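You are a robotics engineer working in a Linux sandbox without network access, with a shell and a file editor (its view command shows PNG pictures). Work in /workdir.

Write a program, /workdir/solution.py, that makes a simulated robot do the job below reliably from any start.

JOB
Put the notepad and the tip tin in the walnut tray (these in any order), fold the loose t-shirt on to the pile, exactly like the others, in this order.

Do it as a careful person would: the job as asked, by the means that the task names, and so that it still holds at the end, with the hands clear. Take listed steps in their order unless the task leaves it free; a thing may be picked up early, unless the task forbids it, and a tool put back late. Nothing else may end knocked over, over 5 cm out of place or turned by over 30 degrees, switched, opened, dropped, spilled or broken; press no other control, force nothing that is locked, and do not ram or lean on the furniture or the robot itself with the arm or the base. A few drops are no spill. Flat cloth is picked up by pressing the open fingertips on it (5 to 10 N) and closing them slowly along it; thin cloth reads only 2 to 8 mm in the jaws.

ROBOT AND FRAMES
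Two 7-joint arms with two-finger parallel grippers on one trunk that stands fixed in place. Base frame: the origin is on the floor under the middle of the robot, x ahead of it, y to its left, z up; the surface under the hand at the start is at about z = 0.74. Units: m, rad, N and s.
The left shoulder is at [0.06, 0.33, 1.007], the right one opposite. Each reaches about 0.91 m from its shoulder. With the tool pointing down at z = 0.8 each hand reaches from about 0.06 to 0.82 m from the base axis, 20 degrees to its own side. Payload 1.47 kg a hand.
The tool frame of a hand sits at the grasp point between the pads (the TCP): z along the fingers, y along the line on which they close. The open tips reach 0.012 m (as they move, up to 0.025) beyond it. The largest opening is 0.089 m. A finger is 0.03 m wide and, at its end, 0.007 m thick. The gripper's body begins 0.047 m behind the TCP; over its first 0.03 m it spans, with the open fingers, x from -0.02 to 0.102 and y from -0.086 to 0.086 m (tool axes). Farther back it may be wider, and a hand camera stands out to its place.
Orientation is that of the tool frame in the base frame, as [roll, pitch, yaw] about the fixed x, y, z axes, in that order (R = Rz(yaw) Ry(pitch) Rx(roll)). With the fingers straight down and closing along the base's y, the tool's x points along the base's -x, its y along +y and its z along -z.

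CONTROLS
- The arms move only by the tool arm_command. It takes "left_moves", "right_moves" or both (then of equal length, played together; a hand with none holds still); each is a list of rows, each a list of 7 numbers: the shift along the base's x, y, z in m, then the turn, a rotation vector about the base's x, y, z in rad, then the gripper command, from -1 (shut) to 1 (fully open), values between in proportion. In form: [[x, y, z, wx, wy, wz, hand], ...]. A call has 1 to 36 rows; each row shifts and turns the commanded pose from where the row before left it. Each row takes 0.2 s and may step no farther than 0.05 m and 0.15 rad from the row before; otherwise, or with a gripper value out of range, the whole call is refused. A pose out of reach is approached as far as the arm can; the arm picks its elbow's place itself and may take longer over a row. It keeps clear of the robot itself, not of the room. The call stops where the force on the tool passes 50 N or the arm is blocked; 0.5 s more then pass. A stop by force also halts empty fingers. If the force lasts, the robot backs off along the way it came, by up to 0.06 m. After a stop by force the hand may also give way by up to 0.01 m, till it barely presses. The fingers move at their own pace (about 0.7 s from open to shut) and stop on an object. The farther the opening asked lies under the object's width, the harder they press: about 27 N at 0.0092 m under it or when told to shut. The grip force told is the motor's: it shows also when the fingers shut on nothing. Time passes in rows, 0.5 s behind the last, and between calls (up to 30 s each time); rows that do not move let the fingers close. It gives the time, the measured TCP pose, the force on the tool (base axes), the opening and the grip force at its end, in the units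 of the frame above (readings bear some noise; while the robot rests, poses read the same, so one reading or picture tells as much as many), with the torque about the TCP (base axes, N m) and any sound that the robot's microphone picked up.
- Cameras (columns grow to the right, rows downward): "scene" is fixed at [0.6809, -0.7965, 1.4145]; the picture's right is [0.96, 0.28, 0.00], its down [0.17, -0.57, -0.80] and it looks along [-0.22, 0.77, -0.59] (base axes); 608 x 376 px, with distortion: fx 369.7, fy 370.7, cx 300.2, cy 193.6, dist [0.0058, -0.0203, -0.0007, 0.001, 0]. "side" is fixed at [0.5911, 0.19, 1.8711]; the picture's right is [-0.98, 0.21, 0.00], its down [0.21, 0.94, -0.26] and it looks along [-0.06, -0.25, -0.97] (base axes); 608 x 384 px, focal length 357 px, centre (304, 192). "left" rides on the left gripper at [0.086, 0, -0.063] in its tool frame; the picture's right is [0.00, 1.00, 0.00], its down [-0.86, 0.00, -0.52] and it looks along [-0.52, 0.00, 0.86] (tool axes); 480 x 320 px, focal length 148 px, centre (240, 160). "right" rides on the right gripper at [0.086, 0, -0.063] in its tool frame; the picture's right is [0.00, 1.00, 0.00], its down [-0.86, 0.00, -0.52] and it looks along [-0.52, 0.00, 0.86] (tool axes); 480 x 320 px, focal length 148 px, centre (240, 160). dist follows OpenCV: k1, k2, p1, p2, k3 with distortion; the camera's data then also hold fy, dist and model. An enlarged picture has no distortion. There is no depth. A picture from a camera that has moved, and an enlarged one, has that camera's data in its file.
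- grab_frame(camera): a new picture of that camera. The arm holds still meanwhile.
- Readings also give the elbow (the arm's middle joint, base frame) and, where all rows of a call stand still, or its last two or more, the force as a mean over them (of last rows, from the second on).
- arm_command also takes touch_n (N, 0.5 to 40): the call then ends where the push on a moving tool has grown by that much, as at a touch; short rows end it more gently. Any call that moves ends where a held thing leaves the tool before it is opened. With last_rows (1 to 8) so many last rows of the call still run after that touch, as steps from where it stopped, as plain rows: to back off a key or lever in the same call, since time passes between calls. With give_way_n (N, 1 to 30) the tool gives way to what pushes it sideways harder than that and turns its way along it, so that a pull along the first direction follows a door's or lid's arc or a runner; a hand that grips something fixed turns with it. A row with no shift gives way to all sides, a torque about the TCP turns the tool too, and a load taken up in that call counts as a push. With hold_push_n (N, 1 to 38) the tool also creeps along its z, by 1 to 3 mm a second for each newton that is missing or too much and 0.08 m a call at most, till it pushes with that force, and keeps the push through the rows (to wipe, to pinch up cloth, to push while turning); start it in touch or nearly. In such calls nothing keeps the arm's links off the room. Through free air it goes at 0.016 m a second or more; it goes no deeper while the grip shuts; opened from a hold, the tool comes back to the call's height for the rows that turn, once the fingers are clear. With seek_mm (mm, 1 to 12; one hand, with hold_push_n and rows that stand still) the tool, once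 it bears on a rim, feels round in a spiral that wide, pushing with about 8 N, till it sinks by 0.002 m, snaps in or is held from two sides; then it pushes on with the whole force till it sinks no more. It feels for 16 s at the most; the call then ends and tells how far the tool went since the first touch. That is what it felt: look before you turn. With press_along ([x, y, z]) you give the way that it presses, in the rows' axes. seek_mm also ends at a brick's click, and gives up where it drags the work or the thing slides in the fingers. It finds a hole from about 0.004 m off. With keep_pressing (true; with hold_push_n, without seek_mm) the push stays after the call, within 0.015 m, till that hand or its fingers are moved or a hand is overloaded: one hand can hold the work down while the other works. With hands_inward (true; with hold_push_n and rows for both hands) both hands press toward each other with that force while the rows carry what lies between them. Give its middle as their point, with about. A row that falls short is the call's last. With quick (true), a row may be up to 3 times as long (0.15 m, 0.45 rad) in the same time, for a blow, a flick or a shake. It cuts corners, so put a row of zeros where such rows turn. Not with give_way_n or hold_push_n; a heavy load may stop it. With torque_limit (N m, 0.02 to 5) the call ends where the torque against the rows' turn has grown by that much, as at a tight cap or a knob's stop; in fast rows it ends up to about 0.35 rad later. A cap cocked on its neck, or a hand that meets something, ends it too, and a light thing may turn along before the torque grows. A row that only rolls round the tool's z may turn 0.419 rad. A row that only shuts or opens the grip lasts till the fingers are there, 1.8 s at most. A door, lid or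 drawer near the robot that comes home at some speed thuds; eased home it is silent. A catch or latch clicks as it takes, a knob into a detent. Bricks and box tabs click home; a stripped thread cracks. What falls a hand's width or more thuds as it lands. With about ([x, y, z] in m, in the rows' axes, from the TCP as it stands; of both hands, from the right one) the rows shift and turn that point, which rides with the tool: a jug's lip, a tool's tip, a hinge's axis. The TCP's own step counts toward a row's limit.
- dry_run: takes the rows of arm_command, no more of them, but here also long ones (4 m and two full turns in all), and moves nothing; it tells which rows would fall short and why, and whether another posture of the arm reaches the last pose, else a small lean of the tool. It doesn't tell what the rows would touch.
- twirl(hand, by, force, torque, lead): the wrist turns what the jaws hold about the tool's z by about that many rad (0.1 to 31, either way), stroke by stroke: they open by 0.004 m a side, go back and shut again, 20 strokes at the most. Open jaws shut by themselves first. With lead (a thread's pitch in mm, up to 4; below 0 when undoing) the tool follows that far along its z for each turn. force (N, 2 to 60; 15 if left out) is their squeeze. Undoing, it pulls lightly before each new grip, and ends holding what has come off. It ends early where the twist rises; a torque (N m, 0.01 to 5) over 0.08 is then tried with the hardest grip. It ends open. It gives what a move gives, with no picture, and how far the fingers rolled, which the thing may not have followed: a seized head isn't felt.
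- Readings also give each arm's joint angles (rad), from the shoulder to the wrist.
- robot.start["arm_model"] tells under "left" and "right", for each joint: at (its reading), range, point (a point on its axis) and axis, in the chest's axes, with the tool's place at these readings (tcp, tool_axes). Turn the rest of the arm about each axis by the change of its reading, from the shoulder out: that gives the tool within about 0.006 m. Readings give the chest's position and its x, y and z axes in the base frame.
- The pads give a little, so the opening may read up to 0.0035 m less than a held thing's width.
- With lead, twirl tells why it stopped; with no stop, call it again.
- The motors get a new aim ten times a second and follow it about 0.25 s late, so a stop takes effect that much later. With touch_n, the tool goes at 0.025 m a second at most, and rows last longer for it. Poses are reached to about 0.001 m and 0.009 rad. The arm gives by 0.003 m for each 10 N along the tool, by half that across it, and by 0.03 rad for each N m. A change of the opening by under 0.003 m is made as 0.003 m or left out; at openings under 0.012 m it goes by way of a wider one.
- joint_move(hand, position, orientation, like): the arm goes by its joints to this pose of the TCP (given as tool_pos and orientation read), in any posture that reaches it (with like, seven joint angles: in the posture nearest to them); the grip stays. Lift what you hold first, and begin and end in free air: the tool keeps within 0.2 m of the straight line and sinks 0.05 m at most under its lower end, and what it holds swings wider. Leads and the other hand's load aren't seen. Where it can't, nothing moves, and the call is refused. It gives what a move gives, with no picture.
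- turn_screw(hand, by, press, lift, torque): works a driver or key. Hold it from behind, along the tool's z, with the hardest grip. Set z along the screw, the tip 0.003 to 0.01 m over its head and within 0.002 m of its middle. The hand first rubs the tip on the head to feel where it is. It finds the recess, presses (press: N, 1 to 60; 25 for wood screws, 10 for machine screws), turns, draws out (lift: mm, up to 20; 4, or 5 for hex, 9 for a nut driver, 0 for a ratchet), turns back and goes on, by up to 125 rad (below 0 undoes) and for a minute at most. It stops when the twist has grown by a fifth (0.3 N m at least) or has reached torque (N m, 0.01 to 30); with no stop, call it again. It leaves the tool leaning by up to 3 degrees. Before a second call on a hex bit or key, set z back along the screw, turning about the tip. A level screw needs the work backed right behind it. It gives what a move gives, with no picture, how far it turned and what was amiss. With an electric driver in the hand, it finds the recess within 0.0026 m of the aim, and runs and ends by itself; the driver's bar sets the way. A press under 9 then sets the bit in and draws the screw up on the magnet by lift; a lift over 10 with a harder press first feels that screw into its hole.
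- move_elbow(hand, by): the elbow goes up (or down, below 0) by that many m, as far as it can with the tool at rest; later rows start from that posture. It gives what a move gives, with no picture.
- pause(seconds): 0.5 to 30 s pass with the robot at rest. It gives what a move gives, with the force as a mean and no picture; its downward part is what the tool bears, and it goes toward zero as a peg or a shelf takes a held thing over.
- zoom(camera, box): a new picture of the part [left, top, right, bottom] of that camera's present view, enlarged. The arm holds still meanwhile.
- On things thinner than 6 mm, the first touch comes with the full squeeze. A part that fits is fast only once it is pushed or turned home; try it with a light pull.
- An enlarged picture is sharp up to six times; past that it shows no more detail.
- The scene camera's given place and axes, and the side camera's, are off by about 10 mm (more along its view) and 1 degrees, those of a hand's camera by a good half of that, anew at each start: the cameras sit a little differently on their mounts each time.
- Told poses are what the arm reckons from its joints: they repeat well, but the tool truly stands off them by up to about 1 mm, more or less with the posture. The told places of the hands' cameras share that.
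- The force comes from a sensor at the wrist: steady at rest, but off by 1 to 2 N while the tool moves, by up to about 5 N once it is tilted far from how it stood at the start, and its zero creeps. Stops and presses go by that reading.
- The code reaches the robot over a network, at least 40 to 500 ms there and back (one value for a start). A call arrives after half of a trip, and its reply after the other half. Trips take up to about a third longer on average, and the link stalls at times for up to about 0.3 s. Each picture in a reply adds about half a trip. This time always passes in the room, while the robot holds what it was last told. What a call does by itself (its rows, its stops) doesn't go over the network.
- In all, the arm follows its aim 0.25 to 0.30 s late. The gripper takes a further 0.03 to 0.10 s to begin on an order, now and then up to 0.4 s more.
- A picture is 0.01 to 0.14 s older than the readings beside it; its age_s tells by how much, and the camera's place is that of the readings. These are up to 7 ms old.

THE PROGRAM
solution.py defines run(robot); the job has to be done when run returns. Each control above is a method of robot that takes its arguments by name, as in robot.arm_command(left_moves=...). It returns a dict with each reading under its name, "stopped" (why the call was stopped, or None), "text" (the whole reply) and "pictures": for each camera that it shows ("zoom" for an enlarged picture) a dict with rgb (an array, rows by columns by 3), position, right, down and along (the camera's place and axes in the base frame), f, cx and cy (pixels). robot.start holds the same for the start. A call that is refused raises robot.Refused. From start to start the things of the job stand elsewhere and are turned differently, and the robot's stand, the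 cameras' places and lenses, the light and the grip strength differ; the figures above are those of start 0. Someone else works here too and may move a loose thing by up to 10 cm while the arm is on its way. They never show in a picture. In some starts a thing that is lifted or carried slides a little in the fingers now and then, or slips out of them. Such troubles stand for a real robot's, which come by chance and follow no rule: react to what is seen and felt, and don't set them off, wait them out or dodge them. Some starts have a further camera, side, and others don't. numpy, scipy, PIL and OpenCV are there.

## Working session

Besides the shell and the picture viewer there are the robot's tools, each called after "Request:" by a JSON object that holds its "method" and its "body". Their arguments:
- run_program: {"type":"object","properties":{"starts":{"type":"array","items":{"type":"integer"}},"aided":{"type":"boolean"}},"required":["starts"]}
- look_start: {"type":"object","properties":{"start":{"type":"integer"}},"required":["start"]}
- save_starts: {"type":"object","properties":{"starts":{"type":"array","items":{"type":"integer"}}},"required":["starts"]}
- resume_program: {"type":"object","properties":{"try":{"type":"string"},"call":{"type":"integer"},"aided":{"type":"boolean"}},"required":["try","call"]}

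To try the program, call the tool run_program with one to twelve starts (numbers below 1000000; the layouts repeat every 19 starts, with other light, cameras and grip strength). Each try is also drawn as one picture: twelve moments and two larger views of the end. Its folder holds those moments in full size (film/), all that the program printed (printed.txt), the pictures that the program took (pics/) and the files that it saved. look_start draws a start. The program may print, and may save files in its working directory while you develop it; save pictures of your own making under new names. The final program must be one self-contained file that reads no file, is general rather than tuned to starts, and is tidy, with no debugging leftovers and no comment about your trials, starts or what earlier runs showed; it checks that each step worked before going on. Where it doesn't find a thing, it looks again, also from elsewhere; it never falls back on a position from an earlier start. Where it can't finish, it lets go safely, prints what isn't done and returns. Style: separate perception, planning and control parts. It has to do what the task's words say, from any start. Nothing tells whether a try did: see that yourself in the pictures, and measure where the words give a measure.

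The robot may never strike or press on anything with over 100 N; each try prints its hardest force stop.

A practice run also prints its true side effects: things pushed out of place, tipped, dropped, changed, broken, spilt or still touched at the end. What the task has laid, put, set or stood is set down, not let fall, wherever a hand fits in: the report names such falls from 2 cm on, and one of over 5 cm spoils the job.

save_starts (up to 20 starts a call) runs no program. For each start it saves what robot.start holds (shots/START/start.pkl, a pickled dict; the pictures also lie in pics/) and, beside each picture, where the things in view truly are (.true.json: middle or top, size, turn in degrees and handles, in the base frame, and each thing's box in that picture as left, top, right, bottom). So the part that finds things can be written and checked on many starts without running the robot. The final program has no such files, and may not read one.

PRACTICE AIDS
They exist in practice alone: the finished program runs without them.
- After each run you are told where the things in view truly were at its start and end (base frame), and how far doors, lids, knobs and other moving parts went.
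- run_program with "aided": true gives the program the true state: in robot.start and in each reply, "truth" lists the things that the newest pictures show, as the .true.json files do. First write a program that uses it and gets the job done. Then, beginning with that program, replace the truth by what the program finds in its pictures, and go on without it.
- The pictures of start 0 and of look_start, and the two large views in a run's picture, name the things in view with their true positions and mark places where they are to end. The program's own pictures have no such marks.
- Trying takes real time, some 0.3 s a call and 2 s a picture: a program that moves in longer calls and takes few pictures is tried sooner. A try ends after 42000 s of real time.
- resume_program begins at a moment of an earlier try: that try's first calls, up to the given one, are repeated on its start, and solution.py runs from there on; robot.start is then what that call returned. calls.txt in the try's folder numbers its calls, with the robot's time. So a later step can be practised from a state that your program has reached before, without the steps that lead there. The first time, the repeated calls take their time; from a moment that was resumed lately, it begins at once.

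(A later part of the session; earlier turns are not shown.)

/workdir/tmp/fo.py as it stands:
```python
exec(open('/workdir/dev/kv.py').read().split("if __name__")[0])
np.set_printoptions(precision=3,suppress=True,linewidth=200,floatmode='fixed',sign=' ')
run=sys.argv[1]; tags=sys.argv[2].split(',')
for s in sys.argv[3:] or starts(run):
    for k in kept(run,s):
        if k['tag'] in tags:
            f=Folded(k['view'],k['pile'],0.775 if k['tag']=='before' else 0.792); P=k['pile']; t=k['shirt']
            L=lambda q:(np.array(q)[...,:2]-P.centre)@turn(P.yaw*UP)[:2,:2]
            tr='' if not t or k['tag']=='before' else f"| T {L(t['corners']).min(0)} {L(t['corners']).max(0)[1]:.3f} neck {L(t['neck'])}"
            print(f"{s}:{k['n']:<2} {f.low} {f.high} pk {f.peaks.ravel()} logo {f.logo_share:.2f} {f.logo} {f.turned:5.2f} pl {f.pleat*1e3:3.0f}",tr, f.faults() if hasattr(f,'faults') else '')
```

Request:
{"method": "run_program", "body": {"starts": [40,41,42,44,46,47,49,50,52,53,55,56], "aided": true}}

```text
start 40: the program ran to its end; ended at 343 s after 196 calls; force stops 0; side effects: none; picture: runs/024_start40/film.png
truly, at the start (base frame, m): notepad middle [0.508, -0.243, 0.787], turned -79.0 degrees; walnut tray top [0.86, -0.34, 0.744], turned -90.0 degrees; tip tin middle [0.614, -0.328, 0.797], turned -93.0 degrees; staff t-shirt middle [0.54, 0.253, 0.784], its own corners (two of the hem, then the upper outer ends) [[0.543, 0.183, 0.741], [0.566, 0.392, 0.748], [0.607, 0.298, 0.741], [0.592, 0.262, 0.741]], the middle of its top edge [0.621, 0.313, 0.741], 14% lying open; folded red t-shirt middle [0.565, -0.29, 0.769], turned -92.0 degrees; folded red t-shirt middle [0.571, -0.301, 0.749], turned -94.0 degrees
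truly, at the end (base frame, m): notepad middle [0.863, -0.299, 0.752], turned -90.0 degrees; walnut tray top [0.86, -0.34, 0.744], turned -90.0 degrees; tip tin middle [0.865, -0.389, 0.762], turned -94.0 degrees; staff t-shirt middle [0.675, 0.286, 0.746], its own corners (two of the hem, then the upper outer ends) [[0.834, -0.135, 0.756], [0.533, 0.2, 0.748], [0.812, 0.657, 0.746], [0.422, 0.138, 0.741]], the middle of its top edge [0.523, 0.492, 0.742], 62% lying open
t-shirt: it did not open out face up
t-shirt: it did not open out face up
t-shirt: it did not open out face up
Not done: t-shirt

start 41: the program ran to its end; ended at 349 s after 173 calls; force stops 0; side effects: none; picture: runs/024_start41/film.png
truly, at the start (base frame, m): notepad middle [0.548, -0.219, 0.787], turned -71.0 degrees; walnut tray top [0.91, -0.29, 0.744], turned -90.0 degrees; tip tin middle [0.665, -0.288, 0.797], turned -85.0 degrees; staff t-shirt middle [0.605, 0.286, 0.784], its own corners (two of the hem, then the upper outer ends) [[0.616, 0.218, 0.741], [0.614, 0.427, 0.748], [0.666, 0.339, 0.741], [0.656, 0.301, 0.741]], the middle of its top edge [0.678, 0.356, 0.741], 14% lying open
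truly, at the end (base frame, m): notepad middle [0.913, -0.249, 0.752], turned -90.0 degrees; walnut tray top [0.91, -0.29, 0.744], turned -90.0 degrees; tip tin middle [0.911, -0.34, 0.762], turned -85.0 degrees; staff t-shirt middle [0.551, 0.244, 0.754], its own corners (two of the hem, then the upper outer ends) [[0.569, 0.518, 0.75], [0.531, 0.527, 0.742], [0.635, 0.14, 0.741], [0.509, 0.119, 0.771]], the middle of its top edge [0.564, -0.008, 0.742], 39% lying open
t-shirt: the cloth could not be pinched
Not done: t-shirt

start 42: the program ran to its end; ended at 328 s after 196 calls; force stops 0; side effects: none; picture: runs/024_start42/film.png
truly, at the start (base frame, m): notepad middle [0.443, -0.253, 0.787], turned -73.0 degrees; walnut tray top [0.81, -0.29, 0.744], turned -90.0 degrees; tip tin middle [0.556, -0.327, 0.797], turned -87.0 degrees; staff t-shirt middle [0.512, 0.356, 0.784], its own corners (two of the hem, then the upper outer ends) [[0.523, 0.287, 0.741], [0.521, 0.497, 0.748], [0.574, 0.409, 0.741], [0.563, 0.371, 0.741]], the middle of its top edge [0.585, 0.425, 0.741], 14% lying open; decaf box middle [0.37, -0.93, 0.761], turned -95.0 degrees; biscuit box middle [0.47, -0.935, 0.759], turned -83.0 degrees
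truly, at the end (base frame, m): notepad middle [0.809, -0.25, 0.752], turned -90.0 degrees; walnut tray top [0.81, -0.29, 0.744], turned -90.0 degrees; tip tin middle [0.812, -0.338, 0.762], turned -87.0 degrees; staff t-shirt middle [0.686, 0.21, 0.749], its own corners (two of the hem, then the upper outer ends) [[0.762, 0.666, 0.744], [0.441, 0.337, 0.754], [0.73, -0.123, 0.759], [0.498, 0.218, 0.748]], the middle of its top edge [0.749, -0.057, 0.742], 43% lying open
t-shirt: it did not open out face up
t-shirt: it did not open out face up
t-shirt: it did not open out face up
Not done: t-shirt

start 44: the program ran to its end; ended at 383 s after 190 calls; force stops 0; side effects: none; picture: runs/024_start44/film.png
truly, at the start (base frame, m): notepad middle [0.454, -0.247, 0.787], turned -74.0 degrees; walnut tray top [0.81, -0.39, 0.744], turned -90.0 degrees; tip tin middle [0.567, -0.323, 0.797], turned -88.0 degrees; staff t-shirt middle [0.59, 0.159, 0.784], its own corners (two of the hem, then the upper outer ends) [[0.595, 0.089, 0.741], [0.613, 0.298, 0.748], [0.657, 0.206, 0.741], [0.642, 0.169, 0.741]], the middle of its top edge [0.67, 0.22, 0.741], 14% lying open; folded red t-shirt middle [0.515, -0.289, 0.769], turned -87.0 degrees; folded red t-shirt middle [0.52, -0.294, 0.749], turned -89.0 degrees
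truly, at the end (base frame, m): notepad middle [0.813, -0.351, 0.752], turned -90.0 degrees; walnut tray top [0.81, -0.39, 0.744], turned -90.0 degrees; tip tin middle [0.813, -0.442, 0.762], turned -88.0 degrees; staff t-shirt middle [0.478, 0.394, 0.761], its own corners (two of the hem, then the upper outer ends) [[0.449, 0.23, 0.76], [0.478, 0.053, 0.742], [0.442, 0.242, 0.741], [0.466, 0.543, 0.8]], the middle of its top edge [0.419, 0.53, 0.75], 27% lying open
notepad: it is not in the fingers
t-shirt: it did not open out face up
t-shirt: it did not open out face up
t-shirt: a move ended early (stopped in row 6 (left hand): the held thing left the tool; the commanded pose is now the measured one)
Not done: t-shirt

start 46: the program ran to its end; ended at 308 s after 168 calls; force stops 0; side effects: none; picture: runs/024_start46/film.png
truly, at the start (base frame, m): notepad middle [0.553, -0.123, 0.787], turned -78.0 degrees; walnut tray top [0.91, -0.19, 0.744], turned -90.0 degrees; tip tin middle [0.661, -0.206, 0.797], turned -92.0 degrees; staff t-shirt middle [0.601, 0.444, 0.784], its own corners (two of the hem, then the upper outer ends) [[0.621, 0.378, 0.741], [0.59, 0.585, 0.748], [0.654, 0.505, 0.741], [0.649, 0.466, 0.741]], the middle of its top edge [0.663, 0.523, 0.741], 14% lying open; decaf box middle [0.47, -0.83, 0.761], turned -95.0 degrees; biscuit box middle [0.57, -0.835, 0.759], turned -83.0 degrees; coffee box middle [0.465, -0.955, 0.761], turned -86.0 degrees; tea box middle [0.565, -0.955, 0.76], turned -96.0 degrees
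truly, at the end (base frame, m): notepad middle [0.908, -0.151, 0.752], turned -90.0 degrees; walnut tray top [0.91, -0.19, 0.744], turned -90.0 degrees; tip tin middle [0.909, -0.242, 0.762], turned -95.0 degrees; staff t-shirt middle [0.547, 0.336, 0.739], its own corners (two of the hem, then the upper outer ends) [[0.743, 0.676, 0.742], [0.353, 0.676, 0.683], [0.469, 0.189, 0.748], [0.846, 0.203, 0.741]], the middle of its top edge [0.531, 0.047, 0.742], 78% lying open
t-shirt: it did not open out face up
t-shirt: it does not lie flat
Not done: t-shirt

start 47: the program ran to its end; ended at 363 s after 188 calls; force stops 0; side effects: none; picture: runs/024_start47/film.png
truly, at the start (base frame, m): notepad middle [0.387, -0.168, 0.787], turned -75.0 degrees; walnut tray top [0.76, -0.24, 0.744], turned -90.0 degrees; tip tin middle [0.498, -0.246, 0.797], turned -89.0 degrees; staff t-shirt middle [0.471, 0.375, 0.784], its own corners (two of the hem, then the upper outer ends) [[0.462, 0.306, 0.741], [0.52, 0.507, 0.748], [0.545, 0.408, 0.741], [0.524, 0.374, 0.741]], the middle of its top edge [0.561, 0.42, 0.741], 14% lying open; folded red t-shirt middle [0.448, -0.211, 0.769], turned -88.0 degrees; folded red t-shirt middle [0.453, -0.217, 0.749], turned -90.0 degrees
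truly, at the end (base frame, m): notepad middle [0.766, -0.202, 0.752], turned -90.0 degrees; walnut tray top [0.76, -0.24, 0.744], turned -90.0 degrees; tip tin middle [0.766, -0.292, 0.762], turned -89.0 degrees; staff t-shirt middle [0.474, 0.316, 0.777], its own corners (two of the hem, then the upper outer ends) [[0.546, 0.348, 0.742], [0.433, 0.305, 0.742], [0.501, 0.241, 0.741], [0.508, 0.27, 0.781]], the middle of its top edge [0.528, 0.247, 0.744], 14% lying open
t-shirt: a hand does not get along its way
Not done: t-shirt

start 49: the program ran to its end; ended at 301 s after 174 calls; force stops 0; side effects: none; picture: runs/024_start49/film.png
truly, at the start (base frame, m): notepad middle [0.396, -0.236, 0.787], turned -71.0 degrees; walnut tray top [0.76, -0.34, 0.744], turned -90.0 degrees; tip tin middle [0.513, -0.306, 0.797], turned -85.0 degrees; staff t-shirt middle [0.5, 0.273, 0.784], its own corners (two of the hem, then the upper outer ends) [[0.494, 0.204, 0.741], [0.545, 0.407, 0.748], [0.573, 0.309, 0.741], [0.553, 0.275, 0.741]], the middle of its top edge [0.588, 0.322, 0.741], 14% lying open; folded red t-shirt middle [0.46, -0.275, 0.769], turned -84.0 degrees; folded red t-shirt middle [0.464, -0.276, 0.749], turned -86.0 degrees
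truly, at the end (base frame, m): notepad middle [0.762, -0.3, 0.752], turned -90.0 degrees; walnut tray top [0.76, -0.34, 0.744], turned -90.0 degrees; tip tin middle [0.763, -0.391, 0.762], turned -83.0 degrees; staff t-shirt middle [0.434, -0.273, 0.792], its own corners (two of the hem, then the upper outer ends) [[0.555, -0.189, 0.787], [0.608, -0.349, 0.794], [0.519, -0.275, 0.784], [0.534, -0.317, 0.802]], the middle of its top edge [0.606, -0.22, 0.785], 28% lying open
t-shirt: on the pile it sticks out, is off the middle, is askew, has its collar out of shape, is pleated
Not done: t-shirt

start 50: the program ran to its end; ended at 279 s after 170 calls; force stops 0; side effects: none; picture: runs/024_start50/film.png
truly, at the start (base frame, m): notepad middle [0.352, -0.198, 0.787], turned -74.0 degrees; walnut tray top [0.71, -0.29, 0.744], turned -90.0 degrees; tip tin middle [0.464, -0.275, 0.797], turned -88.0 degrees; staff t-shirt middle [0.399, 0.314, 0.784], its own corners (two of the hem, then the upper outer ends) [[0.404, 0.245, 0.741], [0.419, 0.454, 0.748], [0.464, 0.362, 0.741], [0.45, 0.325, 0.741]], the middle of its top edge [0.477, 0.377, 0.741], 14% lying open; folded red t-shirt middle [0.413, -0.241, 0.769], turned -87.0 degrees; folded red t-shirt middle [0.418, -0.246, 0.749], turned -90.0 degrees
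truly, at the end (base frame, m): notepad middle [0.711, -0.249, 0.752], turned -90.0 degrees; walnut tray top [0.71, -0.29, 0.744], turned -90.0 degrees; tip tin middle [0.715, -0.339, 0.762], turned -88.0 degrees; staff t-shirt middle [0.402, -0.239, 0.79], its own corners (two of the hem, then the upper outer ends) [[0.544, -0.111, 0.784], [0.56, -0.351, 0.789], [0.463, -0.233, 0.785], [0.528, -0.236, 0.785]], the middle of its top edge [0.586, -0.251, 0.781], 30% lying open
t-shirt: on the pile it sticks out, is too wide, has its collar out of shape
Not done: t-shirt

start 52: the program ran to its end; ended at 316 s after 182 calls; force stops 0; side effects: none; picture: runs/024_start52/film.png
truly, at the start (base frame, m): notepad middle [0.449, 0.057, 0.787], turned -76.0 degrees; walnut tray top [0.81, 0.01, 0.744], turned -90.0 degrees; tip tin middle [0.56, -0.023, 0.797], turned -90.0 degrees; staff t-shirt middle [0.511, 0.594, 0.784], its own corners (two of the hem, then the upper outer ends) [[0.525, 0.526, 0.741], [0.514, 0.736, 0.748], [0.57, 0.65, 0.741], [0.561, 0.611, 0.741]], the middle of its top edge [0.58, 0.667, 0.741], 14% lying open; folded red t-shirt middle [0.509, 0.013, 0.769], turned -89.0 degrees; folded red t-shirt middle [0.516, 0.006, 0.749], turned -91.0 degrees
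truly, at the end (base frame, m): notepad middle [0.811, 0.051, 0.752], turned -90.0 degrees; walnut tray top [0.81, 0.01, 0.744], turned -90.0 degrees; tip tin middle [0.81, -0.039, 0.762], turned -90.0 degrees; staff t-shirt middle [0.703, 0.418, 0.749], its own corners (two of the hem, then the upper outer ends) [[0.699, -0.008, 0.747], [0.464, 0.261, 0.742], [0.706, 0.753, 0.743], [0.501, 0.38, 0.741]], the middle of its top edge [0.758, 0.667, 0.742], 46% lying open
t-shirt: a move ended early (stopped in row 12 (left hand): the held thing left the tool; the commanded pose is now the measured one)
t-shirt: it did not open out face up
t-shirt: it did not open out face up
Not done: t-shirt

start 53: the program ran to its end; ended at 305 s after 187 calls; force stops 0; side effects: none; picture: runs/024_start53/film.png
truly, at the start (base frame, m): notepad middle [0.356, -0.15, 0.787], turned -79.0 degrees; walnut tray top [0.71, -0.29, 0.744], turned -90.0 degrees; tip tin middle [0.463, -0.235, 0.797], turned -93.0 degrees; staff t-shirt middle [0.473, 0.314, 0.784], its own corners (two of the hem, then the upper outer ends) [[0.509, 0.255, 0.741], [0.427, 0.448, 0.748], [0.509, 0.387, 0.741], [0.514, 0.347, 0.741]], the middle of its top edge [0.514, 0.406, 0.741], 14% lying open; folded red t-shirt middle [0.414, -0.197, 0.769], turned -91.0 degrees; folded red t-shirt middle [0.42, -0.208, 0.749], turned -94.0 degrees
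truly, at the end (base frame, m): notepad middle [0.711, -0.25, 0.752], turned -90.0 degrees; walnut tray top [0.71, -0.29, 0.744], turned -90.0 degrees; tip tin middle [0.712, -0.341, 0.762], turned -100.0 degrees; staff t-shirt middle [0.39, -0.198, 0.792], its own corners (two of the hem, then the upper outer ends) [[0.544, -0.106, 0.785], [0.543, -0.281, 0.793], [0.446, -0.205, 0.796], [0.514, -0.212, 0.792]], the middle of its top edge [0.564, -0.246, 0.781], 28% lying open
notepad: a move ended early (stopped in row 5 (right hand): the held thing left the tool; the commanded pose is now the measured one)
t-shirt: on the pile it sticks out, is off the middle, is askew, has its collar out of shape
Not done: t-shirt

start 55: the program ran to its end; ended at 328 s after 177 calls; force stops 0; side effects: none; picture: runs/024_start55/film.png
truly, at the start (base frame, m): notepad middle [0.359, 0.081, 0.787], turned -75.0 degrees; walnut tray top [0.71, 0.01, 0.744], turned -90.0 degrees; tip tin middle [0.471, 0.003, 0.797], turned -89.0 degrees; staff t-shirt middle [0.401, 0.6, 0.784], its own corners (two of the hem, then the upper outer ends) [[0.394, 0.531, 0.741], [0.448, 0.734, 0.748], [0.475, 0.635, 0.741], [0.454, 0.601, 0.741]], the middle of its top edge [0.49, 0.648, 0.741], 14% lying open; folded red t-shirt middle [0.42, 0.038, 0.769], turned -87.0 degrees; folded red t-shirt middle [0.425, 0.032, 0.749], turned -90.0 degrees
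truly, at the end (base frame, m): notepad middle [0.707, 0.048, 0.752], turned -88.0 degrees; walnut tray top [0.71, 0.01, 0.744], turned -90.0 degrees; tip tin middle [0.716, -0.04, 0.762], turned -89.0 degrees; staff t-shirt middle [0.622, 0.278, 0.756], its own corners (two of the hem, then the upper outer ends) [[0.821, 0.686, 0.742], [0.554, 0.386, 0.742], [0.623, -0.084, 0.794], [0.392, 0.407, 0.741]], the middle of its top edge [0.464, 0.085, 0.782], 52% lying open
notepad: it does not get down to the tray's floor
t-shirt: it did not open out face up
t-shirt: it did not open out face up
Not done: t-shirt

start 56: the program ran to its end; ended at 442 s after 217 calls; force stops 0; side effects: none; picture: runs/024_start56/film.png
truly, at the start (base frame, m): notepad middle [0.447, -0.186, 0.787], turned -80.0 degrees; walnut tray top [0.81, -0.29, 0.744], turned -90.0 degrees; tip tin middle [0.552, -0.273, 0.797], turned -94.0 degrees; staff t-shirt middle [0.556, 0.291, 0.784], its own corners (two of the hem, then the upper outer ends) [[0.579, 0.225, 0.741], [0.54, 0.431, 0.748], [0.607, 0.354, 0.741], [0.603, 0.314, 0.741]], the middle of its top edge [0.615, 0.372, 0.741], 14% lying open; folded red t-shirt middle [0.504, -0.234, 0.769], turned -93.0 degrees; folded red t-shirt middle [0.509, -0.246, 0.749], turned -95.0 degrees
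truly, at the end (base frame, m): notepad middle [0.81, -0.25, 0.752], turned -90.0 degrees; walnut tray top [0.81, -0.29, 0.744], turned -90.0 degrees; tip tin middle [0.811, -0.34, 0.762], turned -94.0 degrees; staff t-shirt middle [0.475, -0.227, 0.792], its own corners (two of the hem, then the upper outer ends) [[0.607, -0.17, 0.789], [0.647, -0.318, 0.795], [0.544, -0.254, 0.784], [0.567, -0.274, 0.789]], the middle of its top edge [0.649, -0.221, 0.784], 27% lying open
t-shirt: it did not open out face up
t-shirt: on the pile it sticks out, hides its print, is off the middle, is pleated
Not done: t-shirt
```

```bash
cd /workdir; for s in 40 41 42 44 46 47 49 50 52 53 55 56; do echo "== $s"; grep -E 'MISHAP|on diagonal|take up|tip \[|FAULTS|VARIANT|diagonal 0|side 0|gap' runs/024_start$s/log.txt | cut -c1-170; tail -1 runs/024_start$s/log.txt | cut -c1-30; done
```

```text
== 40
    VARIANT 2 0.25 0.15 0.1
    tip [0.535 0.557] Stance(xy=([0.554, 0.371]), yaw=1.0287, lean=0.0)
    diagonal 0.7160 -0.1197 0.7939 0.7939
    MISHAP it did not open out face up
    tip [ 0.695 -0.06 ] Stance(xy=([ 0.667, -0.114]), yaw=-1.6431, lean=0.3500)
    tip [ 0.456 -0.042] Stance(xy=([ 0.462, -0.02 ]), yaw=-1.8747, lean=0.0)
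    diagonal 0.7596 -0.1197 0.7939 0.7939
    MISHAP it did not open out face up
    tip [0.386 0.249] Stance(xy=([0.488, 0.362]), yaw=-0.2500, lean=0.0)
    tip [0.472 0.017] Stance(xy=([0.457, 0.04 ]), yaw=0.7021, lean=0.0)
    diagonal 0.7398 -0.1197 0.7939 0.7939
    MISHAP it did not open out face up
196 [5846s t=343.4]  | [0.361,
== 41
    VARIANT 3 0.25 0.15 0.1
    tip [0.604 0.589] Stance(xy=([0.608, 0.406]), yaw=1.1128, lean=0.0)
    diagonal 0.7642 -0.0718 0.8329 0.8329
    on diagonal 0.0183 -0.0030 0.0615 1.0823
    side 0.5818
    MISHAP the cloth could not be pinched
173 [6096s t=349.0]  | [0.36, 
== 42
    VARIANT 4 0.25 0.15 0.1
    tip [0.507 0.668] Stance(xy=([0.512, 0.474]), yaw=1.1544, lean=0.0)
    diagonal 0.7131 -0.1129 0.7439 0.7439
    MISHAP it did not open out face up
    tip [ 0.627 -0.064] Stance(xy=([ 0.762, -0.1  ]), yaw=-0.6577, lean=0.55)
    tip [0.472 0.141] Stance(xy=([0.498, 0.164]), yaw=-0.7043, lean=0.0)
    diagonal 0.6813 -0.1129 0.7439 0.7439
    MISHAP it did not open out face up
    tip [0.361 0.221] Stance(xy=([0.548, 0.233]), yaw=-1.3345, lean=0.0)
    tip [0.476 0.122] Stance(xy=([0.477, 0.143]), yaw=-1.7532, lean=0.0)
    diagonal 0.7578 -0.1129 0.7439 0.7439
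    MISHAP it did not open out face up
196 [5946s t=327.7]  | [0.36, 
== 44
    VARIANT 6 0.25 0.13 0.1
    tip [0.594 0.453] Stance(xy=([0.603, 0.277]), yaw=1.0007, lean=0.0)
    diagonal 0.7258 -0.1440 0.7479 0.7479
    MISHAP it did not open out face up
    tip [ 0.633 -0.08 ] Stance(xy=([0.519, 0.017]), yaw=-0.5857, lean=0.0)
    tip [0.476 0.137] Stance(xy=([0.476, 0.159]), yaw=-1.7855, lean=0.0)
    diagonal 0.7683 -0.1440 0.7479 0.7479
    MISHAP it did not open out face up
    take up -1 [ 0.532 -0.031] [0.658 0.753] 0.4305
    tip [0.53  0.091] Stance(xy=([0.53 , 0.112]), yaw=-1.3421, lean=0.0)
    MISHAP a move ended early (stopped in row 6 (left hand): the held thing left the tool; the commanded pose is now the measured one)
190 [5496s t=382.6]  | [0.36, 
== 46
    VARIANT 8 0.25 0.15 0.1
    tip [0.597 0.755] Stance(xy=([0.586, 0.563]), yaw=1.2587, lean=0.0)
    diagonal 0.7350 -0.0055 0.7967 0.7967
    MISHAP it did not open out face up
    tip [0.679 0.076] Stance(xy=([0.836, 0.05 ]), yaw=-0.7761, lean=0.6000)
    tip [0.516 0.205] Stance(xy=([0.485, 0.223]), yaw=0.8873, lean=0.0)
    diagonal 0.7493 -0.0055 0.7967 0.7967
    on diagonal 0.0434 -0.0260 0.0452 0.8458
    side 0.6076
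    shirt [0.498 0.018] [[-0.995  0.06 ] [ 0.032  0.983]] logo 0.6811 flat False collar 0.48 far shoulder 1.00 far side 0.98 hem 1.00
    MISHAP it does not lie flat
168 [5056s t=308.3]  | [0.361,
== 47
    VARIANT 9 0.25 0.15 0
    tip [0.471 0.684] Stance(xy=([0.506, 0.492]), yaw=0.9006, lean=0.0)
    diagonal 0.7782 -0.06 0.72 0.72
    on diagonal 0.0597 -0.0030 0.0518 1.0658
    side 0.5854
    shirt [ 0.492 -0.041] [[-0.998  0.023] [-0.02   0.996]] logo 0.9882 flat True collar 1.00 far shoulder 1.00 far side 0.95 hem 1.00
    MISHAP a hand does not get along its way
188 [6280s t=362.8]  | [0.361,
== 49
    VARIANT 11 0.25 0.15 0.2
    tip [0.501 0.575] Stance(xy=([0.531, 0.389]), yaw=0.8572, lean=0.0)
    diagonal 0.7766 -0.0940 0.72 0.72
    on diagonal 0.0277 0.0030 0.0566 1.0929
    side 0.5848
    gap 0.1506 out [0.216 0.023 0.392] [ 0.726 -0.347 -0.594] [ 0.652  0.448 -0.612]
    FAULTS ['sticks out', 'is off the middle', 'is askew', 'has its collar out of shape', 'is pleated']
    VARIANT 11 0.25 0.15 0.1
174 [5166s t=300.6]  | [0.36, 
== 50
    VARIANT 12 0.25 0.17 0.1
    tip [0.39  0.622] Stance(xy=([0.41 , 0.435]), yaw=1.0365, lean=0.0)
    diagonal 0.7771 -0.0640 0.72 0.72
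    on diagonal 0.0380 -0.0079 0.0585 1.0011
    side 0.5847
    gap 0.1741 out [0.221 0.011 0.396] [ 0.558 -0.344 -0.755] [ 0.53   0.354 -0.771]
    FAULTS ['sticks out', 'is too wide', 'has its collar out of shape']
    VARIANT 12 0.25 0.15 0
170 [4705s t=278.8]  | [0.36, 
== 52
    VARIANT 14 0.25 0.15 0.1
    tip [0.508 0.903] Stance(xy=([0.507, 0.715]), yaw=1.1888, lean=0.0)
    MISHAP a move ended early (stopped in row 12 (left hand): the held thing left the tool; the commanded pose is now the measured one)
    tip [0.558 0.153] Stance(xy=([0.481, 0.305]), yaw=1.2254, lean=0.0)
    tip [0.54  0.603] Stance(xy=([0.536, 0.617]), yaw=2.1011, lean=0.0)
    diagonal 0.6182 -0.0390 0.6879 0.8079
    MISHAP it did not open out face up
    tip [0.289 0.354] Stance(xy=([0.382, 0.548]), yaw=-0.9041, lean=0.0)
    tip [0.494 0.261] Stance(xy=([0.567, 0.289]), yaw=-0.5856, lean=0.0)
    diagonal 0.7557 -0.0390 0.6879 0.8079
    MISHAP it did not open out face up
182 [5319s t=315.6]  | [0.361,
== 53
    VARIANT 15 0.25 0.15 0.1
    tip [0.469 0.618] Stance(xy=([0.431, 0.426]), yaw=1.4990, lean=0.0)
    diagonal 0.7792 -0.06 0.72 0.72
    on diagonal 0.0396 0.0020 0.0673 0.9952
    side 0.5802
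    gap 0.1521 out [ 0.221 -0.006  0.396] [ 0.529 -0.388 -0.755] [ 0.556  0.311 -0.771]
    FAULTS ['sticks out', 'is off the middle', 'is askew', 'has its collar out of shape']
    VARIANT 15 0.25 0.15 0.2
187 [5681s t=304.9]  | [0.36, 
== 55
    VARIANT 17 0.25 0.15 0.1
    tip [0.395 0.906] Stance(xy=([0.433, 0.715]), yaw=0.9441, lean=0.0)
    diagonal 0.7544 -0.06 0.57 0.7999
    MISHAP it did not open out face up
    tip [0.664 0.095] Stance(xy=([0.525, 0.219]), yaw=0.8666, lean=0.0)
    tip [0.456 0.295] Stance(xy=([0.453, 0.313]), yaw=-1.1980, lean=0.0)
    diagonal 0.7597 -0.06 0.57 0.7999
    MISHAP it did not open out face up
177 [4698s t=327.7]  | [0.36, 
== 56
    VARIANT 18 0.26 0.15 0.2
    tip [0.556 0.595] Stance(xy=([0.537, 0.409]), yaw=1.2802, lean=0.0)
    diagonal 0.7485 -0.0609 0.7479 0.7479
    MISHAP it did not open out face up
    tip [0.67 0.03] Stance(xy=([ 0.757, -0.046]), yaw=-1.1775, lean=0.5)
    tip [0.426 0.015] Stance(xy=([0.429, 0.038]), yaw=-1.7256, lean=0.0)
    diagonal 0.7766 -0.0609 0.7479 0.7479
    on diagonal 0.0954 -0.0079 0.0515 0.9588
    side 0.6002
    gap 0.1491 out [ 0.214 -0.009  0.388] [ 0.786 -0.426 -0.447] [ 0.829  0.311 -0.464]
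    FAULTS ['sticks out', 'hides its print', 'is off the middle', 'is pleated']
    VARIANT 18 0.25 0.13 0
217 [6883s t=441.9]  | [0.36, 
```

```bash
cd /workdir; C=7 python3 dev/kv.py 024 diag
```

```text
(no output)
```

View /workdir/tmp/a.png

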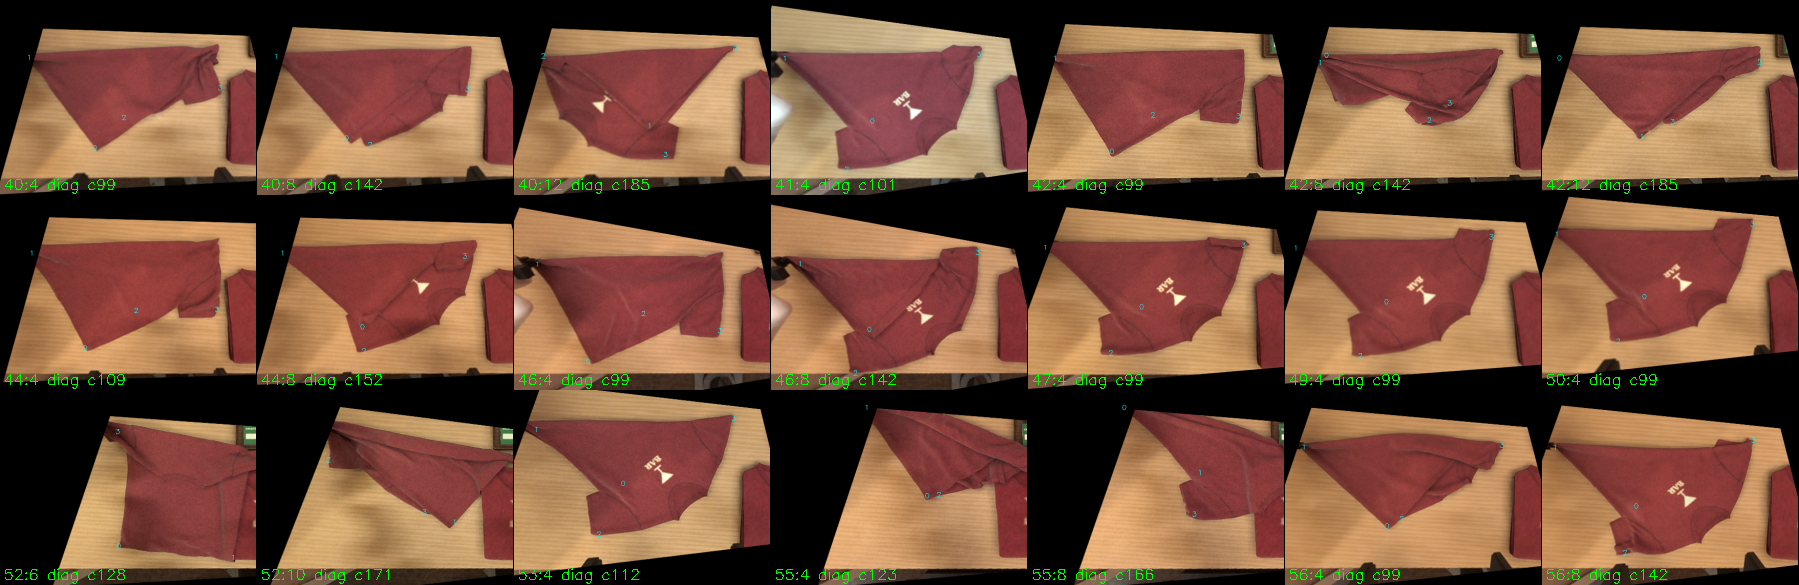

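```bash
cd /workdir; cat tmp/af2.py; cat tmp/sv2.py; python3 tmp/fo.py 024 after | cut -c1-170; python3 tmp/af2.py 024 after; cp tmp/a.png tmp/b.png; python3 tmp/sv2.py 024
```

```text
import sys
exec(open('/workdir/dev/kv.py').read().split("if __name__")[0])
run=sys.argv[1]; tag=sys.argv[2]; ims=[]; labs=[]
def fine(view,pile,z,cell=0.001,half=0.22):
    a=np.arange(half,-half,-cell); P=pile.centre+a[:,None,None]*heading(pile.yaw)+a[None,:,None]*heading(pile.yaw+np.pi/2)
    q=(np.dstack([P,np.full(P.shape[:2],z)])-view.position)@view.matrix.T; uv=(q[...,:2]/q[...,2:]).astype(np.float32)
    return cv2.remap(np.asarray(view.picture['rgb'],np.float32),uv[...,0],uv[...,1],cv2.INTER_LINEAR)
if __name__=='__main__':
  for s in sys.argv[3:] or starts(run):
    for k in kept(run,s):
        if k['tag']==tag:
            im=fine(k['view'],k['pile'],0.775 if tag=='before' else 0.795)
            im=np.clip(im*170/np.median(im[150:300,150:300,0]),0,255).astype(np.uint8)[:,:,::-1].copy()
            cv2.rectangle(im,(220-143,220-186),(220+143,220+186),(255,255,0),1)
            ims.append(im); labs.append(f"{s}:{k['n']}")
  print(np.shape(k['picture']['rgb']),k['picture']['f'])
  sheet(ims,int(os.environ.get('C',5)),'/workdir/tmp/a.png',labels=labs,size=(380,380))
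import sys,glob,pickle,re
exec(open('/workdir/dev/kv.py').read().split("if __name__")[0])
from util import ortho
run=sys.argv[1]; ims=[]; labs=[]
for s in sys.argv[2:] or starts(run):
    for f in sorted(glob.glob(f'/workdir/runs/{run}_start{s}/s[0-9]*.pkl'))[:2]:
        k=pickle.load(open(f,'rb')); P=Box(**k['pile']); t=next((t for t in k['truth'] if t['name']=='staff t-shirt'),None)
        F=np.array([heading(P.yaw),heading(P.yaw+np.pi/2)]).T; L=lambda q:((np.array(q)[...,:2]-P.centre)@F)
        if t: print(s,k['tag'].ljust(12),L(t['corners']).round(3).tolist(),'top',t['top_z'],'neck',L(t['neck']).round(3))
        p=k['pics'].get('side') or k['pics']['scene']; p={a:(np.array(b) if a in('position','right','down','along') else b) for a,b in p.items() if a!='dist'}
        ims.append(ortho(p,0.79,(P.centre[0]-0.22,P.centre[0]+0.24),(P.centre[1]-0.23,P.centre[1]+0.23),0.0013,False)); labs.append(f"{s} {k['tag']}")
print(t); print([q for q in k['truth'] if 'folded' in q['name']][:3])
sheet(ims,5,'/workdir/tmp/a.png',labels=labs)
49:9  [-0.220 -0.136] [ 0.168  0.154] pk [ 0.158  0.072  0.168 -0.030] logo 0.95 [-0.026  0.020]  0.09 pl  28 | T [-0.201 -0.120] 0.148 neck [ 0.146  0.042] ['sticks out'
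50:9  [-0.190 -0.156] [ 0.183  0.168] pk [ 0.183  0.056  0.172 -0.094] logo 1.03 [-0.013 -0.006] -0.04 pl  11 | T [-0.178 -0.164] 0.151 neck [ 0.165 -0.018] ['sticks out'
53:9  [-0.205 -0.151] [ 0.174  0.146] pk [ 0.174  0.029  0.162 -0.064] logo 0.95 [-0.026 -0.022] -0.15 pl  15 | T [-0.196 -0.152] 0.140 neck [ 0.145 -0.042] ['sticks out'
56:13 [-0.214 -0.135] [ 0.158  0.145] pk [ 0.155  0.070  0.158 -0.065] logo 0.69 [-0.038  0.012]  0.00 pl  50 | T [-0.200 -0.122] 0.145 neck [ 0.136  0.022] ['sticks out'
(320, 480, 3) 236.5
49 after        [[0.144, -0.114], [0.134, 0.148], [-0.201, 0.125], [-0.174, -0.12]] top 0.821 neck [0.146 0.042]
50 after        [[0.123, -0.164], [0.149, 0.151], [-0.178, 0.123], [-0.177, -0.126]] top 0.817 neck [ 0.165 -0.018]
53 after        [[0.139, 0.14], [-0.176, 0.127], [-0.196, -0.12], [0.113, -0.152]] top 0.82 neck [ 0.145 -0.042]
56 after        [[0.138, -0.11], [0.118, 0.145], [-0.2, 0.134], [-0.184, -0.122]] top 0.823 neck [0.136 0.022]
{'name': 'staff t-shirt', 'centre': [0.475, -0.227, 0.792], 'corners': [[0.645, -0.353, 0.79], [0.636, -0.097, 0.786], [0.318, -0.094, 0.793], [0.323, -0.351, 0.797]], 'top_z': 0.823, 'own_corners': [[0.607, -0.17, 0.789], [0.647, -0.318, 0.795], [0.544, -0.254, 0.784], [0.567, -0.274, 0.789]], 'lies_open': 0.27, 'neck': [0.649, -0.221, 0.784]}
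[{'name': 'folded red t-shirt', 'centre': [0.504, -0.234, 0.769], 'size': [0.286, 0.372, 0.02], 'yaw': -93.0, 'tilt': 0, 'foot_top_z': [0.76, 0.779]}, {'name': 'folded red t-shirt', 'centre': [0.509, -0.246, 0.749], 'size': [0.286, 0.372, 0.02], 'yaw': -95.0, 'tilt': 0, 'foot_top_z': [0.736, 0.762]}, {'name': 'folded red t-shirt', 'centre': [0.504, -0.234, 0.769], 'size': [0.286, 0.372, 0.02], 'yaw': -93.0, 'tilt': 0, 'foot_top_z': [0.76, 0.779]}]
```

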